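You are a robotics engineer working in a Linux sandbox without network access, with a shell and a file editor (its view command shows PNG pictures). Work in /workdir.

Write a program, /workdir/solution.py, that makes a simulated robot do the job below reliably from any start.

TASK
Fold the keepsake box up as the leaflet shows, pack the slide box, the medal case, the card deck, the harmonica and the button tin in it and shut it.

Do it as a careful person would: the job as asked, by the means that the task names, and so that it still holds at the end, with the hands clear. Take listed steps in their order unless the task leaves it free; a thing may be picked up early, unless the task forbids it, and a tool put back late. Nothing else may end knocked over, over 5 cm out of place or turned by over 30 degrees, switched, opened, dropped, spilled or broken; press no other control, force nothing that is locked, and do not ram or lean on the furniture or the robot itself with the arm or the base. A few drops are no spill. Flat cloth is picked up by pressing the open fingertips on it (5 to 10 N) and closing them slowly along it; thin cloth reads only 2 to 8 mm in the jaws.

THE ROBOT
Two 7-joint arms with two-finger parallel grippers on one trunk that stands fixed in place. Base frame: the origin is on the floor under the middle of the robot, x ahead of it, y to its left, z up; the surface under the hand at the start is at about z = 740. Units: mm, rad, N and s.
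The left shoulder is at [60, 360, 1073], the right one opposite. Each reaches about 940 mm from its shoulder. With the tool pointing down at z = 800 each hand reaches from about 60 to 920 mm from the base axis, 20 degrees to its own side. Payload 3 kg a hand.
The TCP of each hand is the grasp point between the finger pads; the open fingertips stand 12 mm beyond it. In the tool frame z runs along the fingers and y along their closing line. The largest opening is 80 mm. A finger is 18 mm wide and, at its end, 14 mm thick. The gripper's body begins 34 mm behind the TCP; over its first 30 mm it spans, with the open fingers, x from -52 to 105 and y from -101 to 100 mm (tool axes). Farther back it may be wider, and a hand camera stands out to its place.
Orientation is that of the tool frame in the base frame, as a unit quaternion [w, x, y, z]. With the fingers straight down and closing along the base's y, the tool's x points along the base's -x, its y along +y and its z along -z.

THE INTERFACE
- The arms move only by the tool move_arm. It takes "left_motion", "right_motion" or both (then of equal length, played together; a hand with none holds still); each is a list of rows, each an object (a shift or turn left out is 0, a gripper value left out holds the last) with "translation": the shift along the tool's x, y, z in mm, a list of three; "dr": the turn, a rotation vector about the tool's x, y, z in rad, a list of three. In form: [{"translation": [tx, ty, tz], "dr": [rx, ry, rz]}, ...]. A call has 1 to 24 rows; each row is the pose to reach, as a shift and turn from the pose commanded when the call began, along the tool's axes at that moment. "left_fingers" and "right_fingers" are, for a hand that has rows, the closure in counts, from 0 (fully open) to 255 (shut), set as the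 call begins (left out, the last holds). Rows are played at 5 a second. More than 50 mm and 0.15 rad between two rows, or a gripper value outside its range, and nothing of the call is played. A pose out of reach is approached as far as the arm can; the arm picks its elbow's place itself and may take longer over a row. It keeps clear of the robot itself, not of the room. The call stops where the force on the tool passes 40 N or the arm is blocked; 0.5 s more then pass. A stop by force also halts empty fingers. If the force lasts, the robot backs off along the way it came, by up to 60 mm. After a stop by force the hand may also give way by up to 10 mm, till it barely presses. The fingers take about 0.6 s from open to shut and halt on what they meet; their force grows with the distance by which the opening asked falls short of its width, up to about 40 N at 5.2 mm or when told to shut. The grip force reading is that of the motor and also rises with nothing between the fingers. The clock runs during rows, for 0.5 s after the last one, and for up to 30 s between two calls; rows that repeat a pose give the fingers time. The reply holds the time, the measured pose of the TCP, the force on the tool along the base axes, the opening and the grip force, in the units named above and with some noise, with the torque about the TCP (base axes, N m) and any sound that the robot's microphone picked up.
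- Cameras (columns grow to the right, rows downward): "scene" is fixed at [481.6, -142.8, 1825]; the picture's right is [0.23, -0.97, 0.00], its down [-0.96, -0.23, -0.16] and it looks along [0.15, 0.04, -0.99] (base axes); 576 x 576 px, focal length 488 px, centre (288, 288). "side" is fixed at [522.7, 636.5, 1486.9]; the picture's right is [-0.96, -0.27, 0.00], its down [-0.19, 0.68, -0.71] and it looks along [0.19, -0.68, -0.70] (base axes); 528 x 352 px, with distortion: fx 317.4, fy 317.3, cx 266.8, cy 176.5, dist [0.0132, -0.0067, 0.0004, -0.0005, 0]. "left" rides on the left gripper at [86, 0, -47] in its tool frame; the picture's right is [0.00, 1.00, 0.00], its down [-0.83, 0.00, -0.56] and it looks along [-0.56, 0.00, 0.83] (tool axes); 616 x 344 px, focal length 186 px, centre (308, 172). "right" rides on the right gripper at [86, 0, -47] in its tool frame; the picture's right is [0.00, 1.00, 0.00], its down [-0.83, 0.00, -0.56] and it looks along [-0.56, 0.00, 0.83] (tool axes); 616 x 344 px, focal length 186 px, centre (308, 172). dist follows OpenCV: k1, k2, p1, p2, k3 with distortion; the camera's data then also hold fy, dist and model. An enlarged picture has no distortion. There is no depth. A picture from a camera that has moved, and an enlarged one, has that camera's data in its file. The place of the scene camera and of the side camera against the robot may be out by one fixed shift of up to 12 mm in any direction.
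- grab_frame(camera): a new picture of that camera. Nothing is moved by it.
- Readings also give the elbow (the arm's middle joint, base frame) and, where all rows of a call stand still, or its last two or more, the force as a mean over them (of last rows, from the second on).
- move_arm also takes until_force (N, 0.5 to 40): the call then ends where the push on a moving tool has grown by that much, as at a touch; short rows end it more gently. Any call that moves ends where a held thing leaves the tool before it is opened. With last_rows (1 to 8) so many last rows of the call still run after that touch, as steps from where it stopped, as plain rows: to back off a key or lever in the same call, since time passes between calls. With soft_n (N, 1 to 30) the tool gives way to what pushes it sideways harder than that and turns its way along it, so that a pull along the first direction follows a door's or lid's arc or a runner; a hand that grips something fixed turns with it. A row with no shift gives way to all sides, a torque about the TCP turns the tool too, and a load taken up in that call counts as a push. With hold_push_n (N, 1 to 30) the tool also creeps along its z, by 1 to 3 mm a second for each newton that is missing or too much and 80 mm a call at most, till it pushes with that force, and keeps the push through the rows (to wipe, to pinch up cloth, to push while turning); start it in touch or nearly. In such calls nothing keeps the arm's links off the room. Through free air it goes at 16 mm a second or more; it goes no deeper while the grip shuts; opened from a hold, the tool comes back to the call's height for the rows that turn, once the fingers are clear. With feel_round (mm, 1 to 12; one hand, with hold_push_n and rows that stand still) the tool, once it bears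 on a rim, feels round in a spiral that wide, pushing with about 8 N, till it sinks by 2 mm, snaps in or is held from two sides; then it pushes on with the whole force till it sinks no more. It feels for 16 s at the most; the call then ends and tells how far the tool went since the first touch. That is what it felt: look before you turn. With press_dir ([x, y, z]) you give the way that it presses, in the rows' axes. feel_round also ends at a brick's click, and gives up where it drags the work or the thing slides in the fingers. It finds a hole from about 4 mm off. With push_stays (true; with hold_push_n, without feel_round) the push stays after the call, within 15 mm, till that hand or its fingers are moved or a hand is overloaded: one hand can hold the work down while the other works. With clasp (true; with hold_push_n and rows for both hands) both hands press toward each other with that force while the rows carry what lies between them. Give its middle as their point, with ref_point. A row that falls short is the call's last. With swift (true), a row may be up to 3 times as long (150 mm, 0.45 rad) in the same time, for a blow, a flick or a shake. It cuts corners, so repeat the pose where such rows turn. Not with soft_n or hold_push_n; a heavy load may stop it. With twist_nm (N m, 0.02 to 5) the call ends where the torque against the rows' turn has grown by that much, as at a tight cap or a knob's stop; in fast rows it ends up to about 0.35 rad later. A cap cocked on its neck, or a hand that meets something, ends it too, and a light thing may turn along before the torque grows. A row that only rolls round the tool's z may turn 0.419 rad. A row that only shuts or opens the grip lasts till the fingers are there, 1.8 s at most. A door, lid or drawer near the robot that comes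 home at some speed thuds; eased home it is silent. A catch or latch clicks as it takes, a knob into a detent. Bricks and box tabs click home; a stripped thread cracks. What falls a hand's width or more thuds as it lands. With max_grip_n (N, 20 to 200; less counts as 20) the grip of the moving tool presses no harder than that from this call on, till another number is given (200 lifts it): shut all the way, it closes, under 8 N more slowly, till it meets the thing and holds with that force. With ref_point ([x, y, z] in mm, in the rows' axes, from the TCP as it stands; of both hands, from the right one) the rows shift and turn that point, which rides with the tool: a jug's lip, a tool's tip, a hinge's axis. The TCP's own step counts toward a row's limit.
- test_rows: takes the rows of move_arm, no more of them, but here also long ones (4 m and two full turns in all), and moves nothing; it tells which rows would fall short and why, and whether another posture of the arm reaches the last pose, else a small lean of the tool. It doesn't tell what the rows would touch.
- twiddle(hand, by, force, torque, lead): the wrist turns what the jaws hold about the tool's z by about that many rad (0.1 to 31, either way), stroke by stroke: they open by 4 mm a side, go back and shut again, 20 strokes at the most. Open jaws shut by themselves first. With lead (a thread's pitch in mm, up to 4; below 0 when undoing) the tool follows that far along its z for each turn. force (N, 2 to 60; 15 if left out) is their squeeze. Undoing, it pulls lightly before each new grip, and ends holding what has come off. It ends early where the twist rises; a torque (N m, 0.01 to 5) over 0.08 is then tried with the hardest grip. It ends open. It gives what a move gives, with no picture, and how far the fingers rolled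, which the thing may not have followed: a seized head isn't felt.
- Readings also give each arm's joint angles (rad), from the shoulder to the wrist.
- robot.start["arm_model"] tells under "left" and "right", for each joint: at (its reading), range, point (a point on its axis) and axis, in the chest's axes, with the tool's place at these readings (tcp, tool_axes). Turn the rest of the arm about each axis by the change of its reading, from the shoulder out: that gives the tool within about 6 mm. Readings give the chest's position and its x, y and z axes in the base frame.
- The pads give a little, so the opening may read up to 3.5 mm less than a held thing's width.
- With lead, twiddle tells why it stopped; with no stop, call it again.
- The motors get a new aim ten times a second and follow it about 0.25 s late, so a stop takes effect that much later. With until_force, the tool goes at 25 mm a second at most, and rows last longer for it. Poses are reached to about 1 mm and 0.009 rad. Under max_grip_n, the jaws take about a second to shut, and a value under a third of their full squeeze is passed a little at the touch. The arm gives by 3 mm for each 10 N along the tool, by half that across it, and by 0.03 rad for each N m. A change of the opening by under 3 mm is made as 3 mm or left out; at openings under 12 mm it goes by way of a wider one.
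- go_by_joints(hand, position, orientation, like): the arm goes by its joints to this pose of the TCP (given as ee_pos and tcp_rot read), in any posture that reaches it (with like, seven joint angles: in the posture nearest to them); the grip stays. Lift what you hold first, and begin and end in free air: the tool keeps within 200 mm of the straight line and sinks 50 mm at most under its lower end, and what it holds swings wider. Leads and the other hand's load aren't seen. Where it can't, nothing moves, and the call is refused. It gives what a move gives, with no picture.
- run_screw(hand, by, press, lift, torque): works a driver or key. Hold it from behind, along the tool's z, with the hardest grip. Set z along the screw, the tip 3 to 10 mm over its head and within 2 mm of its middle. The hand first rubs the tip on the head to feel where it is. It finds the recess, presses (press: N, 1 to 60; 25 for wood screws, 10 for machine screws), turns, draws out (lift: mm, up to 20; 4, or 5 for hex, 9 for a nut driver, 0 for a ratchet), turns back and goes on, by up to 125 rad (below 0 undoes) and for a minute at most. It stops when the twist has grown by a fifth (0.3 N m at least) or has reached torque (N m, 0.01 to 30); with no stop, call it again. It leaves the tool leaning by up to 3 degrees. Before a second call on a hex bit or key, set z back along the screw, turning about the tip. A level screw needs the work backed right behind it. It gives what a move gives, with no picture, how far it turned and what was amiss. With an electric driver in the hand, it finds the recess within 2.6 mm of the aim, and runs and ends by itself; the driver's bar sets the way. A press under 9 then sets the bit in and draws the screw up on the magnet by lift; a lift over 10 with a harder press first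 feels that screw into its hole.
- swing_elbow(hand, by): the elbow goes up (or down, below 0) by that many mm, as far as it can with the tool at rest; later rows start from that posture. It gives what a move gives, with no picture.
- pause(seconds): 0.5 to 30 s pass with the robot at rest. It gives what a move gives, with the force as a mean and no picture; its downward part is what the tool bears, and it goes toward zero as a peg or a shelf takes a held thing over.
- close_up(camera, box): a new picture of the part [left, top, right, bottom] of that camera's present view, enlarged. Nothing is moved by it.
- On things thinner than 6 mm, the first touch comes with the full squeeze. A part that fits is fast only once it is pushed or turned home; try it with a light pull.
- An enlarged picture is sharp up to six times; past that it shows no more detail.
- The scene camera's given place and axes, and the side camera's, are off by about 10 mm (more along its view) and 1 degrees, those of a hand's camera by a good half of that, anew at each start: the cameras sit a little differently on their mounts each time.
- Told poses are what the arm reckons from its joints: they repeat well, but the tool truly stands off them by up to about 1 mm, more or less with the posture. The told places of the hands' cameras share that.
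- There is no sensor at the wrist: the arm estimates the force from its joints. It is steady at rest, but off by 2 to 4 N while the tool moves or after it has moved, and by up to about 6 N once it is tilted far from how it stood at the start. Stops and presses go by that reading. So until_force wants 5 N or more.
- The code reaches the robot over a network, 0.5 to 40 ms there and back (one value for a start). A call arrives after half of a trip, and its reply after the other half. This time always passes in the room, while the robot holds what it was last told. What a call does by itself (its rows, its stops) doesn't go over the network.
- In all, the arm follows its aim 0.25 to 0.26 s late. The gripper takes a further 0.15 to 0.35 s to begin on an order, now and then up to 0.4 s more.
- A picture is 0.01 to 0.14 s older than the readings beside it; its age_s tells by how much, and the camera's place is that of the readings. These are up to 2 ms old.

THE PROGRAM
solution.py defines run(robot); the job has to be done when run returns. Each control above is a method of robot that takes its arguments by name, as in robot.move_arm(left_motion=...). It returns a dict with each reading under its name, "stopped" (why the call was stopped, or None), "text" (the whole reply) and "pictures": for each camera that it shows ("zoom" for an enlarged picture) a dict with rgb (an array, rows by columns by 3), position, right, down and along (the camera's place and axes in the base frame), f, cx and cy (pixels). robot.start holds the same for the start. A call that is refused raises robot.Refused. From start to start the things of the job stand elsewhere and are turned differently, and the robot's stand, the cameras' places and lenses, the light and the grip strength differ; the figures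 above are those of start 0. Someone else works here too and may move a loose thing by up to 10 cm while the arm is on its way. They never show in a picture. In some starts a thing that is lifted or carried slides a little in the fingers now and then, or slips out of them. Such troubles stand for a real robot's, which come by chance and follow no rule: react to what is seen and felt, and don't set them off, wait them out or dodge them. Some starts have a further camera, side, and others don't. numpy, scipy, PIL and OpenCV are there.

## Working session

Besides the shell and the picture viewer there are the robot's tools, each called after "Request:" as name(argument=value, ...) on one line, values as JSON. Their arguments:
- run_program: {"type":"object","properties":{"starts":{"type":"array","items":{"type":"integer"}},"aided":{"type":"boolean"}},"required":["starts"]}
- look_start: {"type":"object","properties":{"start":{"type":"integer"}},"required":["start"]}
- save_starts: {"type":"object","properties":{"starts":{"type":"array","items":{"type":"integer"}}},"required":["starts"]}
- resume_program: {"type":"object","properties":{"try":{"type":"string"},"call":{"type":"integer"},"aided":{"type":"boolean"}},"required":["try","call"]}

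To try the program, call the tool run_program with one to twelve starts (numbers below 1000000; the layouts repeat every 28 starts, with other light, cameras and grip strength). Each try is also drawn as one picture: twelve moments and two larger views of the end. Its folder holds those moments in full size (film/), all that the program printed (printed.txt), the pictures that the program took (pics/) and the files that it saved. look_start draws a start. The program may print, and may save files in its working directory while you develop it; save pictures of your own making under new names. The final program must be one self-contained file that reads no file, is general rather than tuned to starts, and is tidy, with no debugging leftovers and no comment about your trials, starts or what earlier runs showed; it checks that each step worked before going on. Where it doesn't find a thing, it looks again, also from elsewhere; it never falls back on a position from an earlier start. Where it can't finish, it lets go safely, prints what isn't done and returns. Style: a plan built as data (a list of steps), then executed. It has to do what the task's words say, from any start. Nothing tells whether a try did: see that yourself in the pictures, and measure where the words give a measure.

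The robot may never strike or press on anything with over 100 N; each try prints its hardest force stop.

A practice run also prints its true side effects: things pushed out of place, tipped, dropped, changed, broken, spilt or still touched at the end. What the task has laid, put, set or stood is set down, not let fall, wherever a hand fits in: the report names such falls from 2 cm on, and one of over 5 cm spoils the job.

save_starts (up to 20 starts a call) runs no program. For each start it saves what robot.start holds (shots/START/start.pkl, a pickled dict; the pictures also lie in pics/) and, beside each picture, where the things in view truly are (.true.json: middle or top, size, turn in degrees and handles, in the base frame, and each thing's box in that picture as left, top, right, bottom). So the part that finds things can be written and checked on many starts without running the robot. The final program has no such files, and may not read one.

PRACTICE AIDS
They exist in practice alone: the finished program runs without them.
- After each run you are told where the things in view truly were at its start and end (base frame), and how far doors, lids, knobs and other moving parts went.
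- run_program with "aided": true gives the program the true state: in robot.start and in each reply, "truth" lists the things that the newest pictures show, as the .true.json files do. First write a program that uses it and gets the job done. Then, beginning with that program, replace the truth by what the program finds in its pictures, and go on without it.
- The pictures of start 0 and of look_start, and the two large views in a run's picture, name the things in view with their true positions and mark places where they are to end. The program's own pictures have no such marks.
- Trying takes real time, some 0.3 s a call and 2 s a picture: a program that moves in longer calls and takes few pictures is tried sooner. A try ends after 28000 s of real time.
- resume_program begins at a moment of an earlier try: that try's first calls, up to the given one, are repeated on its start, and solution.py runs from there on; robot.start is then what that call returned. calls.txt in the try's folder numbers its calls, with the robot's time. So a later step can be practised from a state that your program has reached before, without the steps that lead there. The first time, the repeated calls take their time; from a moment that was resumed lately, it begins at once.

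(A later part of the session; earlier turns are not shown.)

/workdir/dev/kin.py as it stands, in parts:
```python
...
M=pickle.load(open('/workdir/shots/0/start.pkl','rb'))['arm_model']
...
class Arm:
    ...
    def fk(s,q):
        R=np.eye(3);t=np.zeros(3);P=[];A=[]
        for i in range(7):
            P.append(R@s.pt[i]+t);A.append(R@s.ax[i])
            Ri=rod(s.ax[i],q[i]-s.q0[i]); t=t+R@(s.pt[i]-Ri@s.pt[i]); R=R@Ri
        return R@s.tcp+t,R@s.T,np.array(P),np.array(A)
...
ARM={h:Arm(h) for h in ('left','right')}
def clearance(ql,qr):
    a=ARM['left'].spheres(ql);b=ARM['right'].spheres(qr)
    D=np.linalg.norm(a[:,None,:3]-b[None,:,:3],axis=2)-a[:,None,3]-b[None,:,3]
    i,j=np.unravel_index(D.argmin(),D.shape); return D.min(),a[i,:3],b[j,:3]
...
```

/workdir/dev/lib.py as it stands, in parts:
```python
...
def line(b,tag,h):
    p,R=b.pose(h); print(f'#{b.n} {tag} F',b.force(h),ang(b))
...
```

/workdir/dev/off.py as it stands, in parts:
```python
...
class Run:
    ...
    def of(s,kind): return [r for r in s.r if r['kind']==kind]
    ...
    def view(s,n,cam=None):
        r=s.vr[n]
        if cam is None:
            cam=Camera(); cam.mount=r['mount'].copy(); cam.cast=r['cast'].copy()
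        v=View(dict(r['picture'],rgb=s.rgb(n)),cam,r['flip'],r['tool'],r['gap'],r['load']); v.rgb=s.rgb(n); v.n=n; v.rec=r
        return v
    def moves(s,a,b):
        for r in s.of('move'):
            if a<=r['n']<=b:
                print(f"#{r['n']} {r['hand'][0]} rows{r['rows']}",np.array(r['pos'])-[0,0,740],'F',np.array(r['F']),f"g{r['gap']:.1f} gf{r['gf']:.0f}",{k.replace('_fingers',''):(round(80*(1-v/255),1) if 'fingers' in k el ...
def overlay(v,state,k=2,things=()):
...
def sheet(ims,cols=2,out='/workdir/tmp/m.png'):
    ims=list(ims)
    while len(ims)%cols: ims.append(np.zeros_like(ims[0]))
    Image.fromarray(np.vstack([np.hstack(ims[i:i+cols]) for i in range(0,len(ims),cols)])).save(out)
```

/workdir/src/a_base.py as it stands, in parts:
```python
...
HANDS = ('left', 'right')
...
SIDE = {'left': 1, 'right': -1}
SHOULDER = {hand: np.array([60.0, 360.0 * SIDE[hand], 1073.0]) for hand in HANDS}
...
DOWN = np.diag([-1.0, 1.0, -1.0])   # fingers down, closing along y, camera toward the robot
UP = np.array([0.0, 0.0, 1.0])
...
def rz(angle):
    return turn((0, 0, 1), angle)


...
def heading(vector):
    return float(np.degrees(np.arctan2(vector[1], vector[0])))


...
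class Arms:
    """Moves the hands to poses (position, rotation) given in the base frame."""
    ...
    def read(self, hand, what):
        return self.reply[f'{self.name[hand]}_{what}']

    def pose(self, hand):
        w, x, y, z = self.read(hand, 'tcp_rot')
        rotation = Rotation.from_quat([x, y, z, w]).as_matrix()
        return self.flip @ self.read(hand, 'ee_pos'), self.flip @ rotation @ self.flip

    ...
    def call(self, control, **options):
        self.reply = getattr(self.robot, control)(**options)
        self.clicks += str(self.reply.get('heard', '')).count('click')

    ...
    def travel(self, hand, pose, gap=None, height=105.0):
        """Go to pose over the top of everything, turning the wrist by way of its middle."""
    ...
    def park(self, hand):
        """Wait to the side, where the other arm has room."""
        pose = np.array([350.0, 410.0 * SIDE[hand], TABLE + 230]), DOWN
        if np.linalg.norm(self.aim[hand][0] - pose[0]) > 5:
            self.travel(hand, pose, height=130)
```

```bash
cd /workdir; grep -nE "^#(106[0-9]|107[0-9]|108[0-9]|109[0-9]|11[0-9][0-9]) " runs/085_start12/log.txt | cut -c1-230 | head -70; cd dev; python3 -c "
from off import *
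import kin
r=Run('085_start12')
r.moves(1080,1105)
for m in r.of('move'):
    if 1090<=m['n']<=1102:
        c,a,b=kin.clearance(m['q']['left'],m['q']['right'])
        print(m['n'],m['hand'],round(c),a,b,'R pts',kin.ARM['right'].fk(m['q']['right'])[2][[3,5]].round().tolist(), np.round(m['q']['right'],2).tolist())
"
```

```text
186:#1062 1391s   measure ok [0.96] 0.0s at 594 -31 0.7 err 0.5 -0.1 -0.3 | FW=90/90 WT=90/90 IW=90/89 FL=56/nan NS=88/92 nfe=86/90 nbe=87/83 NW=94/nan FS=92/90 ffe=84/90 fbe=86/86 FWg=98/nan
187:#1063 1392s  > lower left card deck
188:#1066 1398s  < lower True T 594 -31 1 FW=90 WT=90 IW=89 NS=92 nfe=90 nbe=83 FS=90 ffe=90 fbe=86
189:#1068 1399s   sight card deck ok [556.5 -66.3   0. ] err [ 0.5  0.7 -1. ] [0.82]
190:#1068 1399s STEP 21 pack the button tin (real 1481)
191:#1071 1404s   sight button tin ok [908.7 399.    0. ] err [ 1.7  1.  85. ] [0.88]
192:#1071 1404s  > draw_near left button tin
193:#1078 1413s  < draw_near T 594 -31 1 FW=90 WT=90 FL=59 nfe=90 NW=95 fbe=86 FWg=96
194:#1082 1416s   sight button tin ok [806.  392.5   0. ] err [ 1.   1.5 85. ] [0.93]
195:#1082 1416s  > take left button tin
196:#1085 1421s  < take True T 594 -31 1 FW=90 WT=90 FL=59 nfe=90 NW=95 fbe=86 FWg=96
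197:#1090 1427s   measure ok [0.93] 0.0s at 595 -30 0.9 err 1.0 1.2 -0.1 | FW=90/90 WT=90/90 IW=90/89 FL=56/nan NS=91/92 nfe=86/90 nbe=87/83 NW=94/nan FS=93/90 ffe=84/nan fbe=86/86 FWg=98/nan
198:#1091 1428s  > lower left button tin
199:#1094 1434s  < lower True T 594 -31 1 FW=90 WT=90 IW=89 NS=92 nfe=90 nbe=83 FS=90 fbe=86
200:#1096 1434s   sight button tin FAILED [553.6  -6.5  90.9] err [ 0.6 -0.5 83.9] [0.39]
201:#1096 1434s  > seek button tin
202:#1098 1438s   STOP move_arm stopped in row 8 (right hand): the arm was blocked (forearm on something outside); the commande | T 594 -31 1 FL=59 NS=92 nbe=83 NW=95 FS=90 fbe=86 FWg=96
203:#1098 1438s   extra {'the right forearm leant on something, up to 75 N': '', 'hardest press of base, trunk or arm so far': '34 N'}
204:#1098 1438s  > let_go
205:#1099 1440s   extra {'the right forearm leant on something, up to 34 N': '', 'hardest press of base, trunk or arm so far': '34 N'}
206:#1100 1443s   extra {'hardest press of base, trunk or arm so far': '34 N'}
207:#1100 1443s  < let_go T 594 -31 1 FL=59 NS=92 nbe=83 NW=95 FS=90 fbe=86 FWg=96
208:#1101 1444s   STOP move_arm stopped in row 2 (right hand): the arm was blocked (forearm on something outside); the commande | T 594 -31 1 FL=59 NS=92 nbe=83 NW=95 FS=90 fbe=86 FWg=96
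209:#1101 1444s   extra {'the right forearm leant on something, up to 22 N': '', 'hardest press of base, trunk or arm so far': '34 N'}
210:#1101 1444s  > let_go
211:#1102 1446s   extra {'hardest press of base, trunk or arm so far': '34 N'}
212:#1103 1447s   extra {'hardest press of base, trunk or arm so far': '34 N'}
213:#1103 1447s  < let_go T 594 -31 1 FL=59 NS=92 nbe=83 NW=95 FS=90 fbe=86 FWg=96
214:#1104 1448s   STOP move_arm stopped in row 2 (right hand): the arm was blocked (forearm on something outside); the commande | T 594 -31 1 FL=59 NS=92 nbe=83 NW=95 FS=90 fbe=86 FWg=96
215:#1104 1448s   extra {'the right forearm leant on something, up to 51 N': '', 'hardest press of base, trunk or arm so far': '37 N'}
216:#1104 1448s  > let_go
217:#1105 1450s   extra {'hardest press of base, trunk or arm so far': '37 N'}
218:#1106 1451s   extra {'hardest press of base, trunk or arm so far': '37 N'}
219:#1106 1451s  < let_go T 594 -31 1 FL=59 NS=92 nbe=83 NW=95 FS=90 fbe=86 FWg=96
220:#1106 1451s GAVE UP stopped in row 2 (right hand): the arm was blocked (forearm on something outside); the commanded pose is now the measured one
221:#1106 1451s  > let_go
222:#1107 1452s   extra {'hardest press of base, trunk or arm so far': '37 N'}
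223:#1108 1454s   extra {'hardest press of base, trunk or arm so far': '37 N'}
224:#1108 1454s  < let_go T 594 -31 1 FL=59 NS=92 nbe=83 NW=95 FS=90 fbe=86 FWg=96
#1080 r rows4 [ 809.1 -393.8  111.2] F [-0.4  0.8 -0.1] g68.0 gf0 {'right': 68.1} T 594 -31 1 FW=90 WT=90 FL=59 nfe=90 NW=95 fbe=86 FWg=96 
#1083 r rows3 [ 805.9 -391.8   43.2] F [ 1.6  1.1 -0.6] g68.0 gf0 {} T 594 -31 1 FW=90 WT=90 FL=59 nfe=90 NW=95 fbe=86 FWg=96 
#1084 r rows5 [ 805.7 -393.    21.1] F [ 0.9  1.9 -0.4] g68.0 gf0 {'until_force': 9} T 594 -31 1 FW=90 WT=90 FL=59 nfe=90 NW=95 fbe=86 FWg=96 
#1085 r rows6 [ 805.7 -393.1   21.1] F [ 1.   1.9 -0.5] g48.4 gf18 {'max_grip_n': 20, 'right': 0.0} T 594 -31 1 FW=90 WT=90 FL=59 nfe=90 NW=95 fbe=86 FWg=96 
#1086 r rows2 [ 805.8 -392.7   36.3] F [ 0.3  1.  -1.3] g48.2 gf18 {} T 594 -31 1 FW=90 WT=90 FL=59 nfe=90 NW=95 fbe=86 FWg=96 
#1087 r rows2 [ 805.9 -392.8   80.5] F [ 1.   1.7 -0.9] g48.2 gf18 {} T 594 -31 1 FW=90 WT=90 FL=59 nfe=90 NW=95 fbe=86 FWg=96 
#1088 r rows12 [553.7   7.8  83.8] F [1.6 0.9 0.2] g48.2 gf17 {} T 594 -31 1 FW=90 WT=90 IW=89 NS=92 nfe=90 nbe=83 FS=90 fbe=86 
#1091 r rows1 [553.4   6.2  81.4] F [1.5 1.4 0.6] g48.2 gf17 {} T 594 -31 1 FW=90 WT=90 IW=89 NS=92 nfe=90 nbe=83 FS=90 fbe=86 
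#1092 r rows12 [553.3   6.5  24.3] F [2.1 2.9 2.3] g48.2 gf18 {'until_force': 7} T 594 -31 1 FW=90 WT=90 IW=89 NS=92 nfe=90 nbe=83 FS=90 fbe=86 
#1093 r rows4 [553.2   6.3  22.9] F [2.2 2.8 0.2] g56.2 gf0 {'max_grip_n': 200, 'right': 55.8} T 594 -31 1 FW=90 WT=90 IW=89 NS=92 nfe=90 nbe=83 FS=90 fbe=86 
#1094 r rows5 [553.1   6.  123.4] F [ 2.5  1.6 -0.5] g56.2 gf0 {} T 594 -31 1 FW=90 WT=90 IW=89 NS=92 nfe=90 nbe=83 FS=90 fbe=86 
#1097 r rows1 [552.7   5.8 129.6] F [ 2.5  1.3 -0.5] g56.2 gf0 {} T 594 -31 1 FW=90 WT=90 IW=89 NS=92 nfe=90 nbe=83 FS=90 fbe=86 
#1098 r rows12 [ 451.6 -196.   178.5] F [-0.1  7.4 -1.1] g56.2 gf0 {} T 594 -31 1 FL=59 NS=92 nbe=83 NW=95 FS=90 fbe=86 FWg=96 STOP
#1099 r rows4 [ 451.6 -196.4  178.5] F [ 1.5  2.1 -1. ] g80.0 gf0 {'max_grip_n': 200, 'right': 80.0} T 594 -31 1 FL=59 NS=92 nbe=83 NW=95 FS=90 fbe=86 FWg=96 
#1100 l rows4 [349.8 410.1 230.8] F [-0.4 -1.1  0.8] g79.6 gf0 {'max_grip_n': 200, 'left': 80.0} T 594 -31 1 FL=59 NS=92 nbe=83 NW=95 FS=90 fbe=86 FWg=96 
#1101 r rows7 [ 449.5 -198.9  179.9] F [ 2.5  2.7 -0.6] g80.0 gf0 {} T 594 -31 1 FL=59 NS=92 nbe=83 NW=95 FS=90 fbe=86 FWg=96 STOP
#1102 r rows4 [ 449.4 -198.9  179.9] F [ 2.4  2.7 -0.6] g80.0 gf0 {'max_grip_n': 200, 'right': 80.0} T 594 -31 1 FL=59 NS=92 nbe=83 NW=95 FS=90 fbe=86 FWg=96 
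#1103 l rows4 [349.7 410.1 230.9] F [ 1.4 -1.6  0. ] g79.6 gf0 {'max_grip_n': 200, 'left': 80.0} T 594 -31 1 FL=59 NS=92 nbe=83 NW=95 FS=90 fbe=86 FWg=96 
#1104 r rows6 [ 442.7 -207.2  183.3] F [ 1.5  2.5 -0.8] g80.0 gf0 {} T 594 -31 1 FL=59 NS=92 nbe=83 NW=95 FS=90 fbe=86 FWg=96 STOP
#1105 r rows4 [ 442.6 -207.1  183.3] F [ 1.4  2.5 -0.8] g80.0 gf0 {'max_grip_n': 200, 'right': 80.0} T 594 -31 1 FL=59 NS=92 nbe=83 NW=95 FS=90 fbe=86 FWg=96 
1091 right 302 [ 351.02  333.74 1046.32] [ 553.42    7.49 1038.34] R pts [[375.0, -422.0, 1134.0], [534.0, -78.0, 1029.0]] [2.7, -1.31, -1.83, 1.86, -1.38, 1.26, -0.21]
1092 right 302 [ 351.07  333.78 1026.33] [ 553.88    7.28 1024.03] R pts [[381.0, -415.0, 1104.0], [536.0, -79.0, 971.0]] [2.73, -1.39, -1.91, 1.82, -1.47, 1.2, -0.19]
1093 right 303 [ 351.07  333.78 1026.33] [ 553.7     6.99 1022.54] R pts [[381.0, -415.0, 1103.0], [535.0, -79.0, 970.0]] [2.73, -1.39, -1.92, 1.82, -1.47, 1.2, -0.19]
1094 right 301 [ 351.07  333.78 1026.33] [477.83   7.43 937.98] R pts [[370.0, -426.0, 1153.0], [533.0, -79.0, 1070.0]] [2.67, -1.26, -1.76, 1.87, -1.33, 1.31, -0.22]
1097 right 301 [ 351.07  333.78 1026.33] [478.72   6.27 944.11] R pts [[370.0, -429.0, 1151.0], [534.0, -80.0, 1076.0]] [2.66, -1.28, -1.74, 1.87, -1.33, 1.33, -0.22]
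1098 right 423 [ 351.07  334.73 1026.28] [ 398.2  -144.47  993.91] R pts [[221.0, -608.0, 1212.0], [421.0, -281.0, 1124.0]] [1.87, -1.14, -1.48, 2.53, -1.24, 1.26, 0.43]
1099 right 422 [ 351.07  334.73 1026.28] [ 398.37 -144.26  994.11] R pts [[220.0, -605.0, 1219.0], [421.0, -281.0, 1125.0]] [1.86, -1.12, -1.48, 2.53, -1.23, 1.24, 0.43]
1100 left 422 [ 349.51  334.68 1026.14] [ 398.37 -144.26  994.11] R pts [[220.0, -605.0, 1219.0], [421.0, -281.0, 1125.0]] [1.86, -1.12, -1.48, 2.53, -1.23, 1.24, 0.43]
1101 right 424 [ 349.51  334.68 1026.14] [ 396.99 -146.06  995.07] R pts [[211.0, -598.0, 1238.0], [417.0, -283.0, 1126.0]] [1.84, -1.05, -1.47, 2.55, -1.19, 1.19, 0.42]
1102 right 424 [ 349.51  334.68 1026.14] [ 396.99 -146.06  995.07] R pts [[211.0, -598.0, 1238.0], [417.0, -283.0, 1126.0]] [1.84, -1.05, -1.47, 2.55, -1.19, 1.19, 0.42]
```

```bash
cd /workdir/dev; cat > post.py <<'E'
"""post.py RUN... : plots joint 1 (blue), 2 (green), 3 (red), and the elbow's swivel (black) over the calls"""
import sys
from off import *
import kin
ims=[]
for name in sys.argv[1:]:
    r=Run(name); M=r.of('move'); steps=[(s['n'],s['number']) for s in r.of('step')]
    row=[]
    for h in HANDS:
        im=np.full((240,800,3),255,np.uint8); N=max(M[-1]['n'],1200)
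        X=lambda n:int(n/N*795); Y=lambda a:int(120-a/3.2*118)
        for a in(-2.9,-1.57,0,1.57,2.9): cv2.line(im,(0,Y(a)),(800,Y(a)),(210,210,210))
        for n,k in steps: cv2.line(im,(X(n),0),(X(n),240),(225,225,160)); cv2.putText(im,str(k),(X(n),10+10*(k%2)),0,.33,(0,0,0))
        sw=[]
        for m in M:
            t,T,P,A=kin.ARM[h].fk(m['q'][h]); S=SHOULDER[h]; w=P[4]-S; w/=np.linalg.norm(w); e=P[3]-S; e-=w*(e@w); up=UP-w*w[2]; up/=np.linalg.norm(up)
            sw.append(np.arctan2(np.cross(w,up)@e,up@e)*-SIDE[h])
        for vals,c in (([m['q'][h][0] for m in M],(0,0,255)),([m['q'][h][1] for m in M],(0,160,0)),([m['q'][h][2] for m in M],(255,0,0)),(sw,(0,0,0))):
            cv2.polylines(im,[np.int32([(X(m['n']),Y(v)) for m,v in zip(M,vals)])],False,c,1,cv2.LINE_AA)
        cv2.putText(im,name+' '+h,(5,232),0,.45,(0,0,0)); row.append(im)
    ims+=row
sheet(ims)
E
python3 post.py 085_start0 085_start3 085_start10 085_start12; python3 -c "
import kin
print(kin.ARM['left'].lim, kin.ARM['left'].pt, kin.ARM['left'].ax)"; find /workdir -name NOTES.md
```

```text
[[-2.86  2.86]
 [-1.73  1.73]
 [-2.86  2.86]
 [ 0.1   3.04]
 [-2.86  2.86]
 [-0.58  3.12]
 [-3.65  2.08]] [[  60.   360.  1073. ]
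 [  60.   360.  1073. ]
 [  91.4  344.4 1387. ]
 [ 159.   297.9 1378. ]
 [ 446.7   97.9 1200.6]
 [ 446.7   97.9 1200.6]
 [ 518.7   47.3 1093.6]] [[ 0.    0.   -1.  ]
 [ 0.45  0.9   0.  ]
 [-0.1   0.05 -0.99]
 [ 0.56  0.83 -0.02]
 [-0.64  0.45  0.63]
 [ 0.57  0.82  0.  ]
 [ 0.   -0.    1.  ]]
/workdir/NOTES.md
```

View /workdir/tmp/m.png

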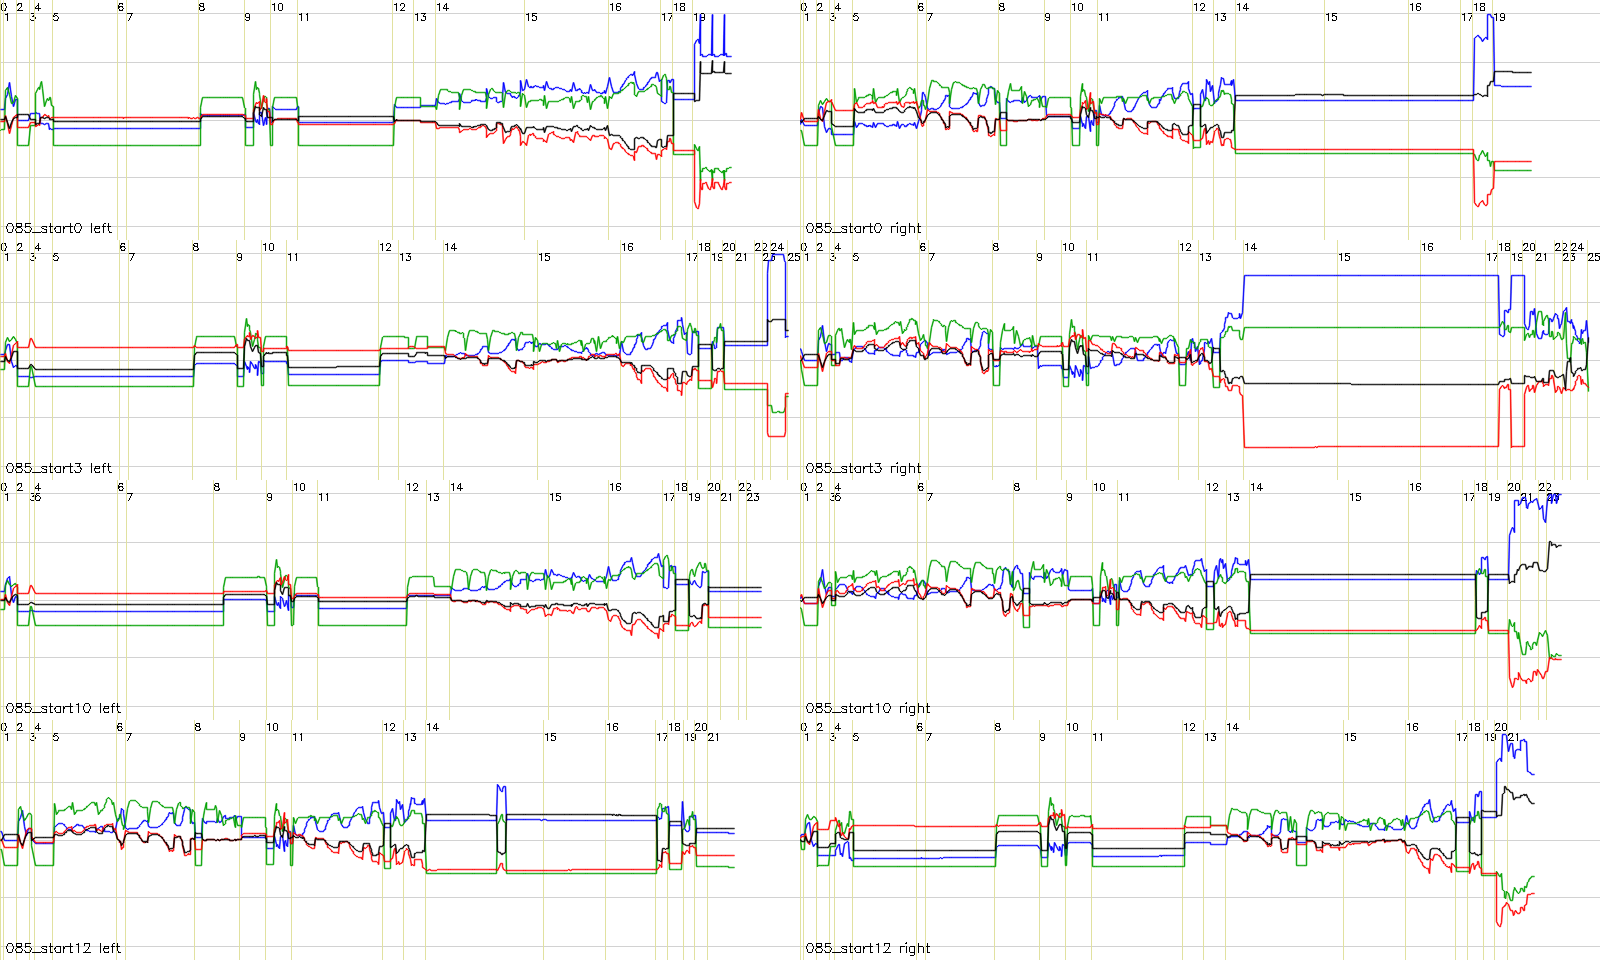

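```bash
cd /workdir; cat src/a_base.py > solution.py; cat >> solution.py <<'E'
def run(robot):
    a = Arms(robot)
    def show(t, h):
        print(t, h, f"t={a.reply['time_s']:.1f}", np.round(a.read(h,'joint angles'),2).tolist(), np.round(a.read(h,'elbow')).tolist(), np.round(a.pose(h)[0],1).tolist(), a.reply['stopped'], {k:v for k,v in a.reply.items() if k not in robot.start and k not in('text','truth') and 'allow' not in k})
    a.park('right')
    h='left'
    for p,yaw in (((600,100,860),0),((620,-40,830),-90),((520,230,850),90)):
        a.travel(h,(np.array(p,float),rz(yaw)@DOWN)); show('at',h)
        a.call('swing_elbow',hand=h,by=-70); show('down',h); 
        a.call('swing_elbow',hand=h,by=300); show('up',h)
        a.call('swing_elbow',hand=h,by=-70); show('down',h)
        q=np.array(a.read(h,'joint angles')); b=heading(a.pose(h)[0]-SHOULDER[h])
        like=[-np.radians(b),q[1],0,q[3],0,q[5],np.radians(yaw-b)]
        try:
            a.call('go_by_joints',hand=h,position=a.read(h,'ee_pos'),orientation=a.read(h,'tcp_rot'),like=like); show('joints '+str(np.round(like,2)),h)
        except robot.Refused as e: print('refused',e)
        a.aim[h]=a.pose(h)
    print(a.reply['text'])
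    a.park(h); show('park',h); show('park','right')
E
```

```text
(no output)
```

Request:
run_program(starts=[0], aided=true)

```text
start 0: the program ran to its end; ended at 40 s after 20 calls; force stops 0; side effects: none; picture: runs/086_start0/film.png
truly, at the start (base frame, mm): keepsake box middle [678.0, -171.0, 741.0], turned 12.0 degrees; slide box middle [614.0, 346.0, 750.0], turned 165.0 degrees; keepsake box inside top [678.0, -169.0, 743.0], turned 12.0 degrees; medal case middle [750.0, 326.0, 750.0], turned -110.0 degrees; card deck middle [568.0, -459.0, 749.0], turned -84.0 degrees; harmonica middle [729.0, -497.0, 749.0], turned 48.0 degrees; button tin middle [844.0, -459.0, 750.0], turned 35.0 degrees; keepsake box left lid wing middle [510.0, 63.0, 741.0], turned to 0.0 degrees (shut 90.0, open 0.0); keepsake box lid middle [626.0, 83.0, 741.0], turned to 0.0 degrees (shut 90.0, open 0.0); keepsake box left back ear middle [527.0, -68.0, 741.0], turned to 0.0 degrees (shut 90.0, open 0.0); keepsake box back wall middle [652.0, -41.0, 741.0], turned to -0.0 degrees (shut 90.0, open 0.0); keepsake box lid flap middle [601.0, 203.0, 741.0], turned to 0.0 degrees (shut 90.0, open 0.0); keepsake box right lid wing middle [740.0, 110.0, 741.0], turned to 0.0 degrees (shut 90.0, open 0.0); keepsake box left front ear middle [581.0, -326.0, 741.0], turned to -0.0 degrees (shut 90.0, open 0.0); keepsake box left side middle [554.0, -197.0, 741.0], turned to 0.0 degrees (shut 90.0, open 0.0); keepsake box right back ear middle [776.0, -16.0, 741.0], turned to 0.0 degrees (shut 90.0, open 0.0)
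truly, at the end (base frame, mm): keepsake box middle [678.0, -171.0, 741.0], turned 12.0 degrees; slide box middle [614.0, 346.0, 750.0], turned 165.0 degrees; keepsake box inside top [678.0, -169.0, 743.0], turned 12.0 degrees; medal case middle [750.0, 326.0, 750.0], turned -110.0 degrees; card deck middle [568.0, -459.0, 749.0], turned -84.0 degrees; harmonica middle [729.0, -497.0, 749.0], turned 48.0 degrees; button tin middle [844.0, -459.0, 750.0], turned 35.0 degrees; keepsake box left front ear middle [581.0, -326.0, 741.0], turned to -0.0 degrees (shut 90.0, open 0.0); keepsake box left side middle [554.0, -197.0, 741.0], turned to 0.0 degrees (shut 90.0, open 0.0); keepsake box lid flap middle [601.0, 203.0, 741.0], turned to 0.0 degrees (shut 90.0, open 0.0); keepsake box wall top middle [711.0, -329.0, 741.0], turned to -0.0 degrees (shut 90.0, open 0.0); keepsake box inner wall middle [717.0, -356.0, 741.0], turned to 0.0 degrees (shut 90.0, open 0.0); keepsake box front wall middle [705.0, -300.0, 741.0], turned to -0.0 degrees (shut 90.0, open 0.0); keepsake box left lid wing middle [510.0, 63.0, 741.0], turned to 0.0 degrees (shut 90.0, open 0.0); keepsake box left back ear middle [527.0, -68.0, 741.0], turned to 0.0 degrees (shut 90.0, open 0.0)
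truly, parts that move: keepsake box left lid wing turns from 90 (shut) to 0 (open) degrees: 0 at the start, 0 to 0 on the way, 0 at the end; keepsake box lid turns from 90 (shut) to 0 (open) degrees: 0 at the start, 0 to 0 on the way, 0 at the end; keepsake box left back ear turns from 90 (shut) to 0 (open) degrees: 0 at the start, 0 to 0 on the way, 0 at the end; keepsake box back wall turns from 90 (shut) to 0 (open) degrees: -0 at the start, -0 to -0 on the way, -0 at the end; keepsake box lid flap turns from 90 (shut) to 0 (open) degrees: 0 at the start, 0 to 0 on the way, 0 at the end; keepsake box right lid wing turns from 90 (shut) to 0 (open) degrees: 0 at the start, 0 to 0 on the way, 0 at the end; keepsake box left front ear turns from 90 (shut) to 0 (open) degrees: -0 at the start, -0 to -0 on the way, -0 at the end; keepsake box left side turns from 90 (shut) to 0 (open) degrees: 0 at the start, 0 to 0 on the way, 0 at the end
7, 860.1] None {}
joints [0.45 0.83 0.   1.97 0.   0.93 0.45] left t=11.9 [0.77, 0.48, -0.32, 2.03, 0.23, 0.67, 0.3] [232.0, 230.0, 1318.0] [600.6, 99.3, 860.4] None {}
at left t=15.2 [0.61, 0.73, 0.01, 1.64, -0.0, 0.77, -0.96] [282.0, 204.0, 1255.0] [618.9, -39.2, 830.6] None {}
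down left t=17.1 [-0.13, 1.06, 0.97, 1.58, -0.97, 1.05, -0.45] [365.0, 332.0, 1187.0] [619.7, -39.7, 830.6] None {}
up left t=18.8 [0.46, 0.74, 0.18, 1.64, -0.16, 0.78, -0.86] [297.0, 225.0, 1253.0] [620.0, -39.3, 830.8] None {'left hand out of reach, approached as far as the arm can': 'row 1'}
down left t=20.5 [-0.13, 1.05, 0.96, 1.58, -0.96, 1.04, -0.46] [364.0, 330.0, 1189.0] [619.3, -39.7, 830.2] None {}
joints [ 0.62  1.05  0.    1.58  0.    1.04 -0.95] left t=23.3 [0.87, 0.75, -0.29, 1.63, 0.28, 0.79, -1.12] [255.0, 166.0, 1249.0] [619.5, -40.0, 830.0] None {}
at left t=30.2 [1.4, 0.45, -1.04, 2.43, 0.74, 0.59, 1.32] [161.0, 200.0, 1340.0] [519.3, 229.9, 850.0] None {}
down left t=31.5 [1.65, 0.85, -1.31, 2.38, 1.16, 0.91, 1.08] [120.0, 102.0, 1265.0] [519.1, 230.1, 849.5] None {}
up left t=33.2 [1.01, 0.28, -0.69, 2.46, 0.37, 0.49, 1.58] [183.0, 262.0, 1359.0] [519.4, 230.1, 849.9] None {'left hand out of reach, approached as far as the arm can': 'row 1'}
down left t=34.8 [1.61, 0.74, -1.26, 2.39, 1.08, 0.82, 1.12] [130.0, 125.0, 1288.0] [519.6, 229.8, 849.6] None {}
joints [0.28 0.74 0.   2.39 0.   0.82 1.85] left t=36.9 [0.76, 0.24, -0.45, 2.47, 0.23, 0.47, 1.68] [191.0, 286.0, 1363.0] [519.8, 230.0, 849.8] None {}
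time_s: 36.9
left_ee_pos: [519.8, 230.0, 849.8]
left_tcp_rot: [-0.001, -0.706, 0.708, 0.001]
left_contact_force: [0.3, 0.5, -0.5]
left_wrist_torque: [-0.05, -0.09, 0.28]
left_finger_gap: 80.0
left_finger_force: 0.0
left_joint angles: [0.757, 0.236, -0.452, 2.47, 0.229, 0.471, 1.681]
left_elbow: [191.0, 285.9, 1362.9]
right_ee_pos: [350.1, -409.5, 969.9]
right_tcp_rot: [-0.001, -0.001, 1.0, -0.001]
right_contact_force: [-0.5, -0.6, 0.9]
right_wrist_torque: [0.11, 0.03, -0.13]
right_finger_gap: 80.0
right_finger_force: 0.0
right_joint angles: [-0.147, -0.682, -0.026, 2.979, -0.024, 0.846, -0.152]
right_elbow: [-74.3, -342.1, 1369.8]
chest position: [0.2, 0.0, 1073.1]
chest axes: [[1.0, 0.0, 0.0], [0.0, 1.0, 0.0], [0.0, 0.0, 1.0]]
park left t=40.5 [0.42, -0.83, -0.69, 2.96, -0.61, 0.98, 0.28] [-94.0, 485.0, 1332.0] [348.6, 409.5, 968.9] None {}
park right t=40.5 [-0.15, -0.68, -0.03, 2.98, -0.02, 0.85, -0.15] [-74.0, -342.0, 1370.0] [350.1, -409.6, 969.8] None {}
```

```bash
cd /workdir/dev; grep -hE "sight" ../runs/085_start*/log.txt | awk '{print}' | grep -vE "ok .*\[0\.[7-9]" | cut -c1-150; python3 -c "
from off import *
ims=[]
for run in ('085_start12','085_start3'):
  r=Run(run)
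  for s in r.of('sight'):
    if s['floor']==3 and s['name'] in('harmonica','button tin','card deck'):
        v=r.view(s['views'][0]); print(run,s['n'],s['name'],s['ok'])
        ims.append(overlay(v,None,2,[(s['name'],s['place'],3)])[100:600,330:900])
sheet(ims,3)
"
```

```text
#52 63s   sight harmonica ok [ 729.8 -499.6  231. ] err [ 0.8 -2.6  3. ] [0.0, 0.79]
#52 63s   sight card deck ok [ 567.3 -461.7   96. ] err [-0.7 -2.7  0. ] [0.0, 1.0]
#1020 1275s   sight harmonica ok [ 730.1 -498.2   48. ] err [ 1.1 -1.2  0. ] [1.01]
#1032 1288s   sight harmonica ok [ 679.5 -450.1   48. ] err [ 0.5 -1.1  0. ] [1.01]
#52 63s   sight card deck ok [ 538.2 -503.     3. ] err [ 1.2 -0.  -2. ] [0.0, 0.99]
#1037 1432s   sight harmonica ok [583.9  30.2  -1.5] err [13.9 -0.8 -0.5] [0.67]
#1115 1538s   sight button tin ok [566.6  -8.3   0. ] err [ 1.6  5.7 48. ] [0.43]
#52 63s   sight slide box ok [ 571.5 -420.3   61.5] err [1.5 0.7 0.5] [0.0, 0.96]
#52 63s   sight button tin ok [907.  403.3   0. ] err [-0.   5.3 85. ] [0.0, 0.89]
#1027 1339s   sight harmonica FAILED [558.7  37.4   0.6] err [ 0.7  0.4 -0.4] [0.2]
#1096 1434s   sight button tin FAILED [553.6  -6.5  90.9] err [ 0.6 -0.5 83.9] [0.39]
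#52 60s   sight card deck ok [ 599.  -291.6  -12. ] err [ 1.   1.4 -2. ] [0.28, 1.01]
#1125 1504s   sight button tin ok [ 782.5 -171.1    0. ] err [ 2.5 -0.1 -3. ] [0.64]
#1139 1523s   sight button tin ok [563.1  -3.9   0. ] err [  1.1   2.1 -90. ] [0.45]
085_start12 1027 harmonica False
085_start12 1068 card deck True
085_start12 1096 button tin False
085_start3 1072 harmonica True
085_start3 1110 card deck True
085_start3 1139 button tin True
```

View /workdir/tmp/m.png

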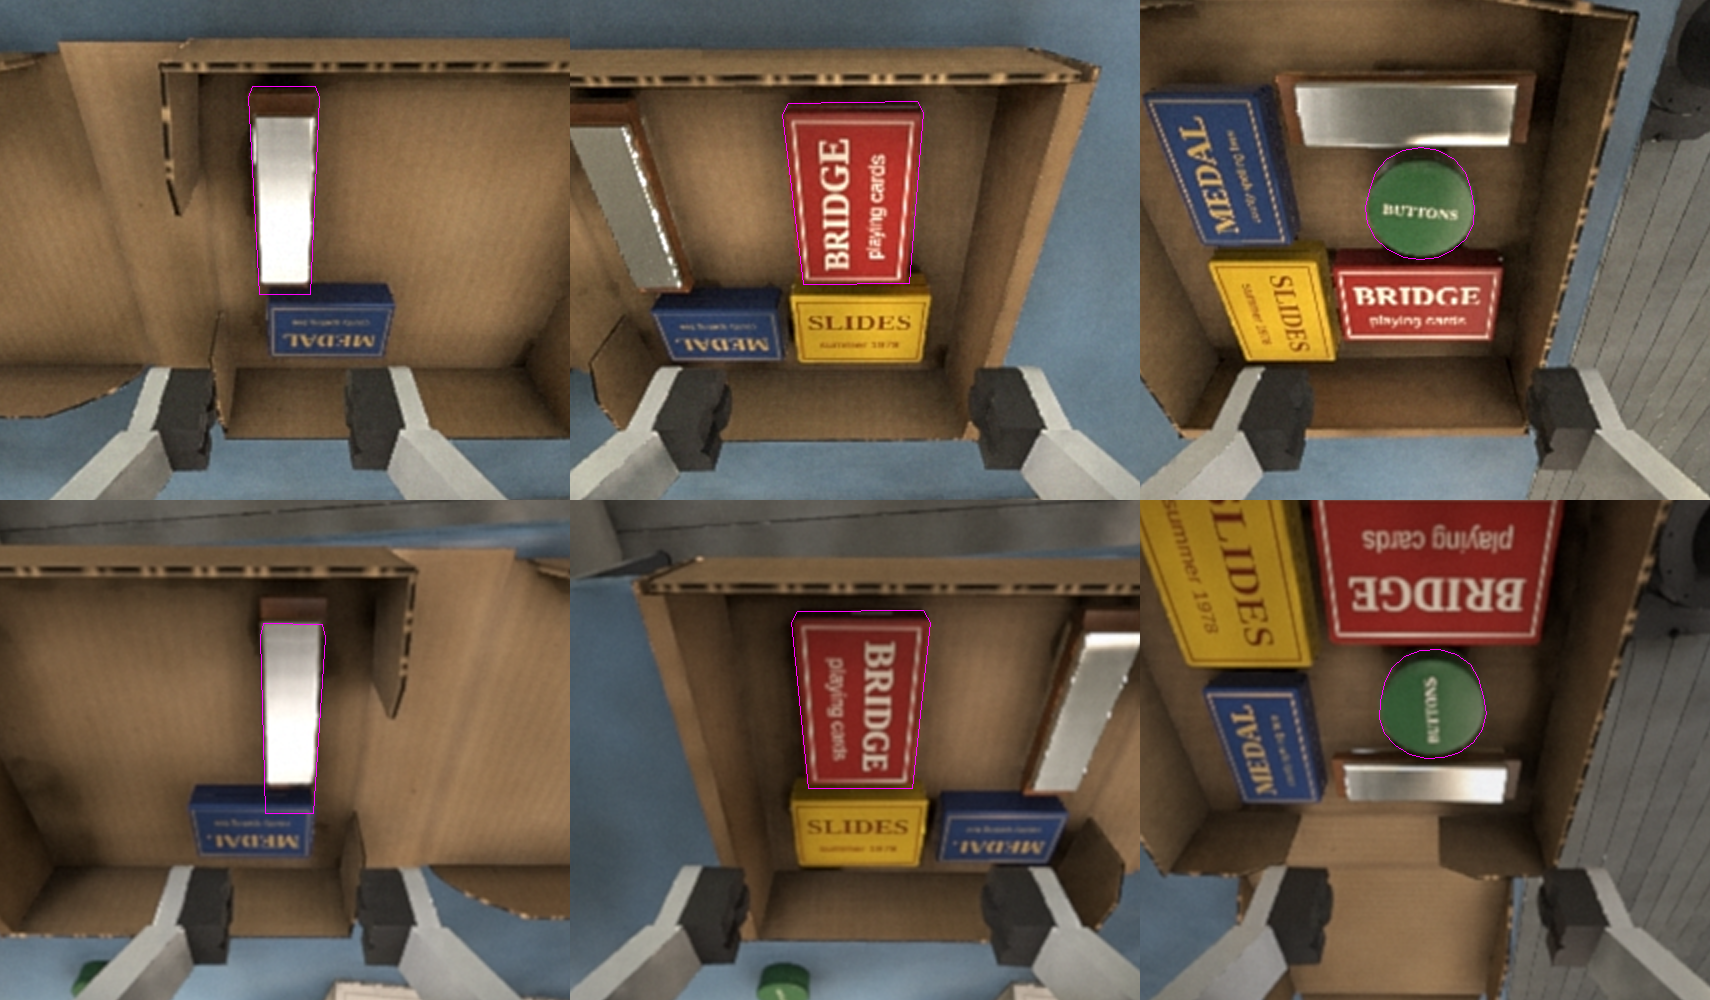

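```bash
cd /workdir/dev; grep -E "^#(11[2-9][0-9]) " ../runs/085_start10/log.txt | cut -c1-250 | head -30; echo; grep -E "^#(60[2-9]|6[1-4][0-9]) " ../runs/085_start3/log.txt | cut -c1-250; python3 -c "
from off import *
r=Run('085_start3'); r.moves(603,625)
ims=[]
for run,lo,hi in (('085_start10',1127,1132),('085_start3',1151,1156),('085_start3',618,625)):
  r=Run(run)
  for s in r.of('measure'):
    if lo<=s['n']<=hi:
        for n in s['views']: ims.append(overlay(r.view(n),s['state'],1.4))
sheet(ims,2)
"
```

```text
#1127 1555s   measure ok [1.0] 0.0s at 619 -205 -0.2 err 1.4 -0.2 -0.2 | FW=89/89 WT=90/90 IW=90/89 FL=59/nan NS=90/90 nfe=84/90 nbe=88/84 NW=96/nan FS=92/90 ffe=84/90 fbe=84/86 FWg=97/nan
#1127 1555s STEP 23 raise the back wall and the lid (real 1675)
#1130 1558s   measure ok [0.99, 0.98] 0.1s at 620 -205 -0.0 err 1.6 -0.3 -0.0 | FW=89/nan WT=90/nan IW=90/nan FL=70/61 NS=90/90 nfe=84/nan nbe=88/84 NW=97/96 FS=92/90 ffe=84/nan fbe=84/86 FWg=97/96
#1130 1558s   CHEAT ['flap']
#1131 1560s   extra {'right hand out of reach, approached as far as the arm can': 'row 3 (row 3: joint 1 at its end (1 is at the shoulder); short by 41.0 mm and 0.122 rad)'}
#1131 1560s  > let_go
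#1134 1564s  < let_go T 618 -205 0 FL=61 NS=90 nbe=84 NW=96 FS=90 fbe=86 FWg=96
#1137 1566s   measure ok [1.0, 0.98, 0.97] 0.2s at 620 -205 -0.0 err 1.7 -0.0 -0.0 | FW=89/nan WT=90/nan IW=90/nan FL=72/61 NS=90/90 nfe=84/nan nbe=88/84 NW=97/96 FS=92/90 ffe=84/nan fbe=84/86 FWg=97/96
#1137 1566s   CHEAT ['flap']
#1138 1568s   extra {'right hand out of reach, approached as far as the arm can': 'row 2 (row 2: joint 1 at its end (1 is at the shoulder); short by 4.0 mm and 0.017 rad)'}
#1138 1568s  > let_go
#1141 1571s  < let_go T 618 -205 0 FL=61 NS=90 nbe=84 NW=96 FS=90 fbe=86 FWg=96
#1144 1574s   measure ok [0.99, 0.97] 0.1s at 620 -205 0.0 err 1.6 0.0 0.0 | FW=89/nan WT=90/nan IW=90/nan FL=73/61 NS=90/90 nfe=84/nan nbe=88/84 NW=98/96 FS=92/90 ffe=84/nan fbe=84/86 FWg=97/96
#1144 1574s   CHEAT ['flap']
#1145 1575s   extra {'right hand out of reach, approached as far as the arm can': 'row 2 (row 2: joint 1 at its end (1 is at the shoulder); short by 4.0 mm and 0.017 rad)'}
#1145 1575s  > let_go
#1148 1579s  < let_go T 618 -205 0 FL=61 NS=90 nbe=84 NW=96 FS=90 fbe=86 FWg=96
#1148 1579s GAVE UP out of reach
#1148 1579s  > let_go
#1150 1581s  < let_go T 618 -205 0 FL=61 NS=90 nbe=84 NW=96 FS=90 fbe=86 FWg=96

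#602 813s   measure ok [0.92, 0.45] 0.2s at 588 -31 -0.5 err -0.2 1.0 -0.5 | FW=43/44 WT=45/45 NS=88/nan nfe=85/nan nbe=88/86 FS=89/nan ffe=84/nan fbe=86/87
#602 813s STEP 13 roll the inner wall into its slots (real 887)
#611 826s   STOP move_arm stopped in row 3 (right hand): the held thing left the tool; the commanded pose is now the meas | T 588 -32 0 FW=90 WT=98 IW=17 nfe=92 ffe=91
#612 827s   STOP move_arm stopped in row 1 (right hand): the held thing left the tool; the commanded pose is now the meas | T 588 -32 0 FW=90 WT=98 IW=21 nfe=91 ffe=91
#613 829s   STOP move_arm stopped in row 1 (right hand): the held thing left the tool; the commanded pose is now the meas | T 588 -32 0 FW=90 WT=98 IW=21 nfe=90 ffe=90
#614 830s   STOP move_arm stopped in row 1 (right hand): the held thing left the tool; the commanded pose is now the meas | T 588 -32 0 FW=90 WT=98 IW=21 nfe=90 ffe=90
#614 830s  > let_go
#617 834s  < let_go T 588 -28 0 FW=52 WT=58 IW=9 NS=91 nfe=88 FS=90 ffe=88
#623 839s   measure ok [0.95, 0.61] 0.2s at 588 -29 -0.3 err 0.4 -0.7 -0.3 | FW=51/52 WT=42/58 IW=29/9 NS=91/nan nfe=85/88 nbe=88/86 FS=91/nan ffe=84/88 fbe=86/87
#623 839s   CHEAT ['wall top', 'inner wall']
#623 839s  > hold_down left 220
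#627 843s   measure ok [0.86, 0.86, 0.86] 0.1s at 589 -28 -0.4 err 0.9 -0.3 -0.4 | FW=51/nan WT=58/nan IW=9/nan NS=91/91 nfe=85/nan nbe=88/86 FS=92/90 ffe=84/nan fbe=86/87
#633 848s  < hold_down T 588 -28 0 NS=91 nbe=86 FS=90 fbe=87
#643 862s   STOP move_arm stopped in row 3 (right hand): the held thing left the tool; the commanded pose is now the meas | T 588 -28 0 FW=89 WT=98 IW=36 nfe=90 ffe=90
#644 864s   STOP move_arm stopped in row 1 (right hand): the held thing left the tool; the commanded pose is now the meas | T 588 -29 0 FW=89 WT=98 IW=39 nfe=90 ffe=90
#646 865s  > seat_tabs
#603 r rows7 [ 585.7 -227.8   76.1] F [-1.7  3.   1.5] g45.1 gf0 {'right': 44.9} T 588 -32 0 FW=44 WT=45 nfe=84 ffe=85 
#604 r rows5 [ 585.4 -206.    66.1] F [-0.4 -0.5  2.2] g44.9 gf0 {'right': 44.9} T 588 -32 0 FW=44 WT=55 nfe=84 ffe=85 
#605 r rows6 [ 586.2 -177.5   54.4] F [-1.7  2.8  2.8] g45.1 gf1 {'right': 44.9} T 588 -32 0 FW=50 WT=88 IW=4 nfe=85 ffe=85 
#606 r rows4 [ 586.3 -156.2   53.9] F [-0.3  0.1  2.8] g45.1 gf0 {'right': 44.9} T 588 -32 0 FW=71 WT=92 IW=4 nfe=89 ffe=88 
#607 r rows3 [ 586.3 -141.3   57.7] F [-0.7  0.6  1.8] g45.1 gf0 {'right': 44.9} T 588 -32 0 FW=78 WT=85 IW=4 nfe=88 ffe=88 
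#608 r rows3 [ 586.2 -129.7   60.1] F [-1.9 -0.7  0.1] g45.6 gf2 {'right': 44.9} T 588 -32 0 FW=87 WT=77 IW=4 nfe=91 ffe=89 
#609 r rows3 [ 586.3 -125.2   53.6] F [-1.5  0.4  4.3] g45.1 gf1 {'right': 46.1} T 588 -32 0 FW=90 WT=88 IW=5 nfe=94 ffe=93 
#610 r rows3 [ 586.9 -123.4   48.5] F [-0.9  1.   3.4] g42.3 gf1 {'right': 42.4} T 588 -32 0 FW=90 WT=96 IW=9 nfe=94 ffe=92 
#611 r rows3 [ 586.9 -122.9   47. ] F [-2.9  2.7  3.1] g38.1 gf3 {'right': 37.6} T 588 -32 0 FW=90 WT=98 IW=17 nfe=92 ffe=91 STOP
#612 r rows1 [ 587.5 -123.1   44.9] F [-0.8  1.4  3.4] g38.1 gf2 {'right': 37.6} T 588 -32 0 FW=90 WT=98 IW=21 nfe=91 ffe=91 STOP
#613 r rows1 [ 587.3 -123.3   45. ] F [-2.2  1.5  6.1] g38.1 gf2 {'right': 37.6} T 588 -32 0 FW=90 WT=98 IW=21 nfe=90 ffe=90 STOP
#614 r rows1 [ 587.3 -123.4   44.9] F [-0.6  2.4  2.6] g38.1 gf2 {'right': 37.6} T 588 -32 0 FW=90 WT=98 IW=21 nfe=90 ffe=90 STOP
#615 r rows4 [ 587.1 -123.3   44.3] F [-0.5  3.5 -0.1] g80.1 gf0 {'max_grip_n': 200, 'right': 80.0} T 588 -32 0 FW=64 WT=72 IW=10 nfe=88 ffe=88 
#616 r rows3 [ 586.7 -123.7  129.2] F [-3.5  0.3  0.5] g80.1 gf0 {} T 588 -28 0 FW=52 WT=58 IW=9 nfe=88 ffe=88 
#617 l rows4 [588.1 183.5 141.8] F [-2.   0.8 -1.1] g0.0 gf26 {} T 588 -28 0 FW=52 WT=58 IW=9 NS=91 nfe=88 FS=90 ffe=88 
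#618 r rows4 [ 585.  -271.   110.4] F [1.4 5.6 0.5] g55.9 gf0 {'right': 55.8} T 588 -28 0 FW=52 WT=58 IW=9 nfe=88 nbe=86 ffe=88 fbe=87 
#621 r rows3 [ 587.  -170.2  141.4] F [-0.8  1.5 -0.8] g55.9 gf0 {'right': 55.8} T 588 -28 0 FW=52 WT=58 IW=9 nfe=88 nbe=86 ffe=88 fbe=87 
#624 r rows9 [ 348.8 -409.1  229.2] F [-0.7  2.2  0.3] g55.9 gf0 {} T 588 -28 0 NS=91 nbe=86 FS=90 fbe=87 
#625 l rows1 [591.2 185.3 140.4] F [ 0.6  0.2 -3. ] g0.0 gf26 {'left': 0.0} T 588 -28 0 NS=91 nbe=86 FS=90 fbe=87 
```

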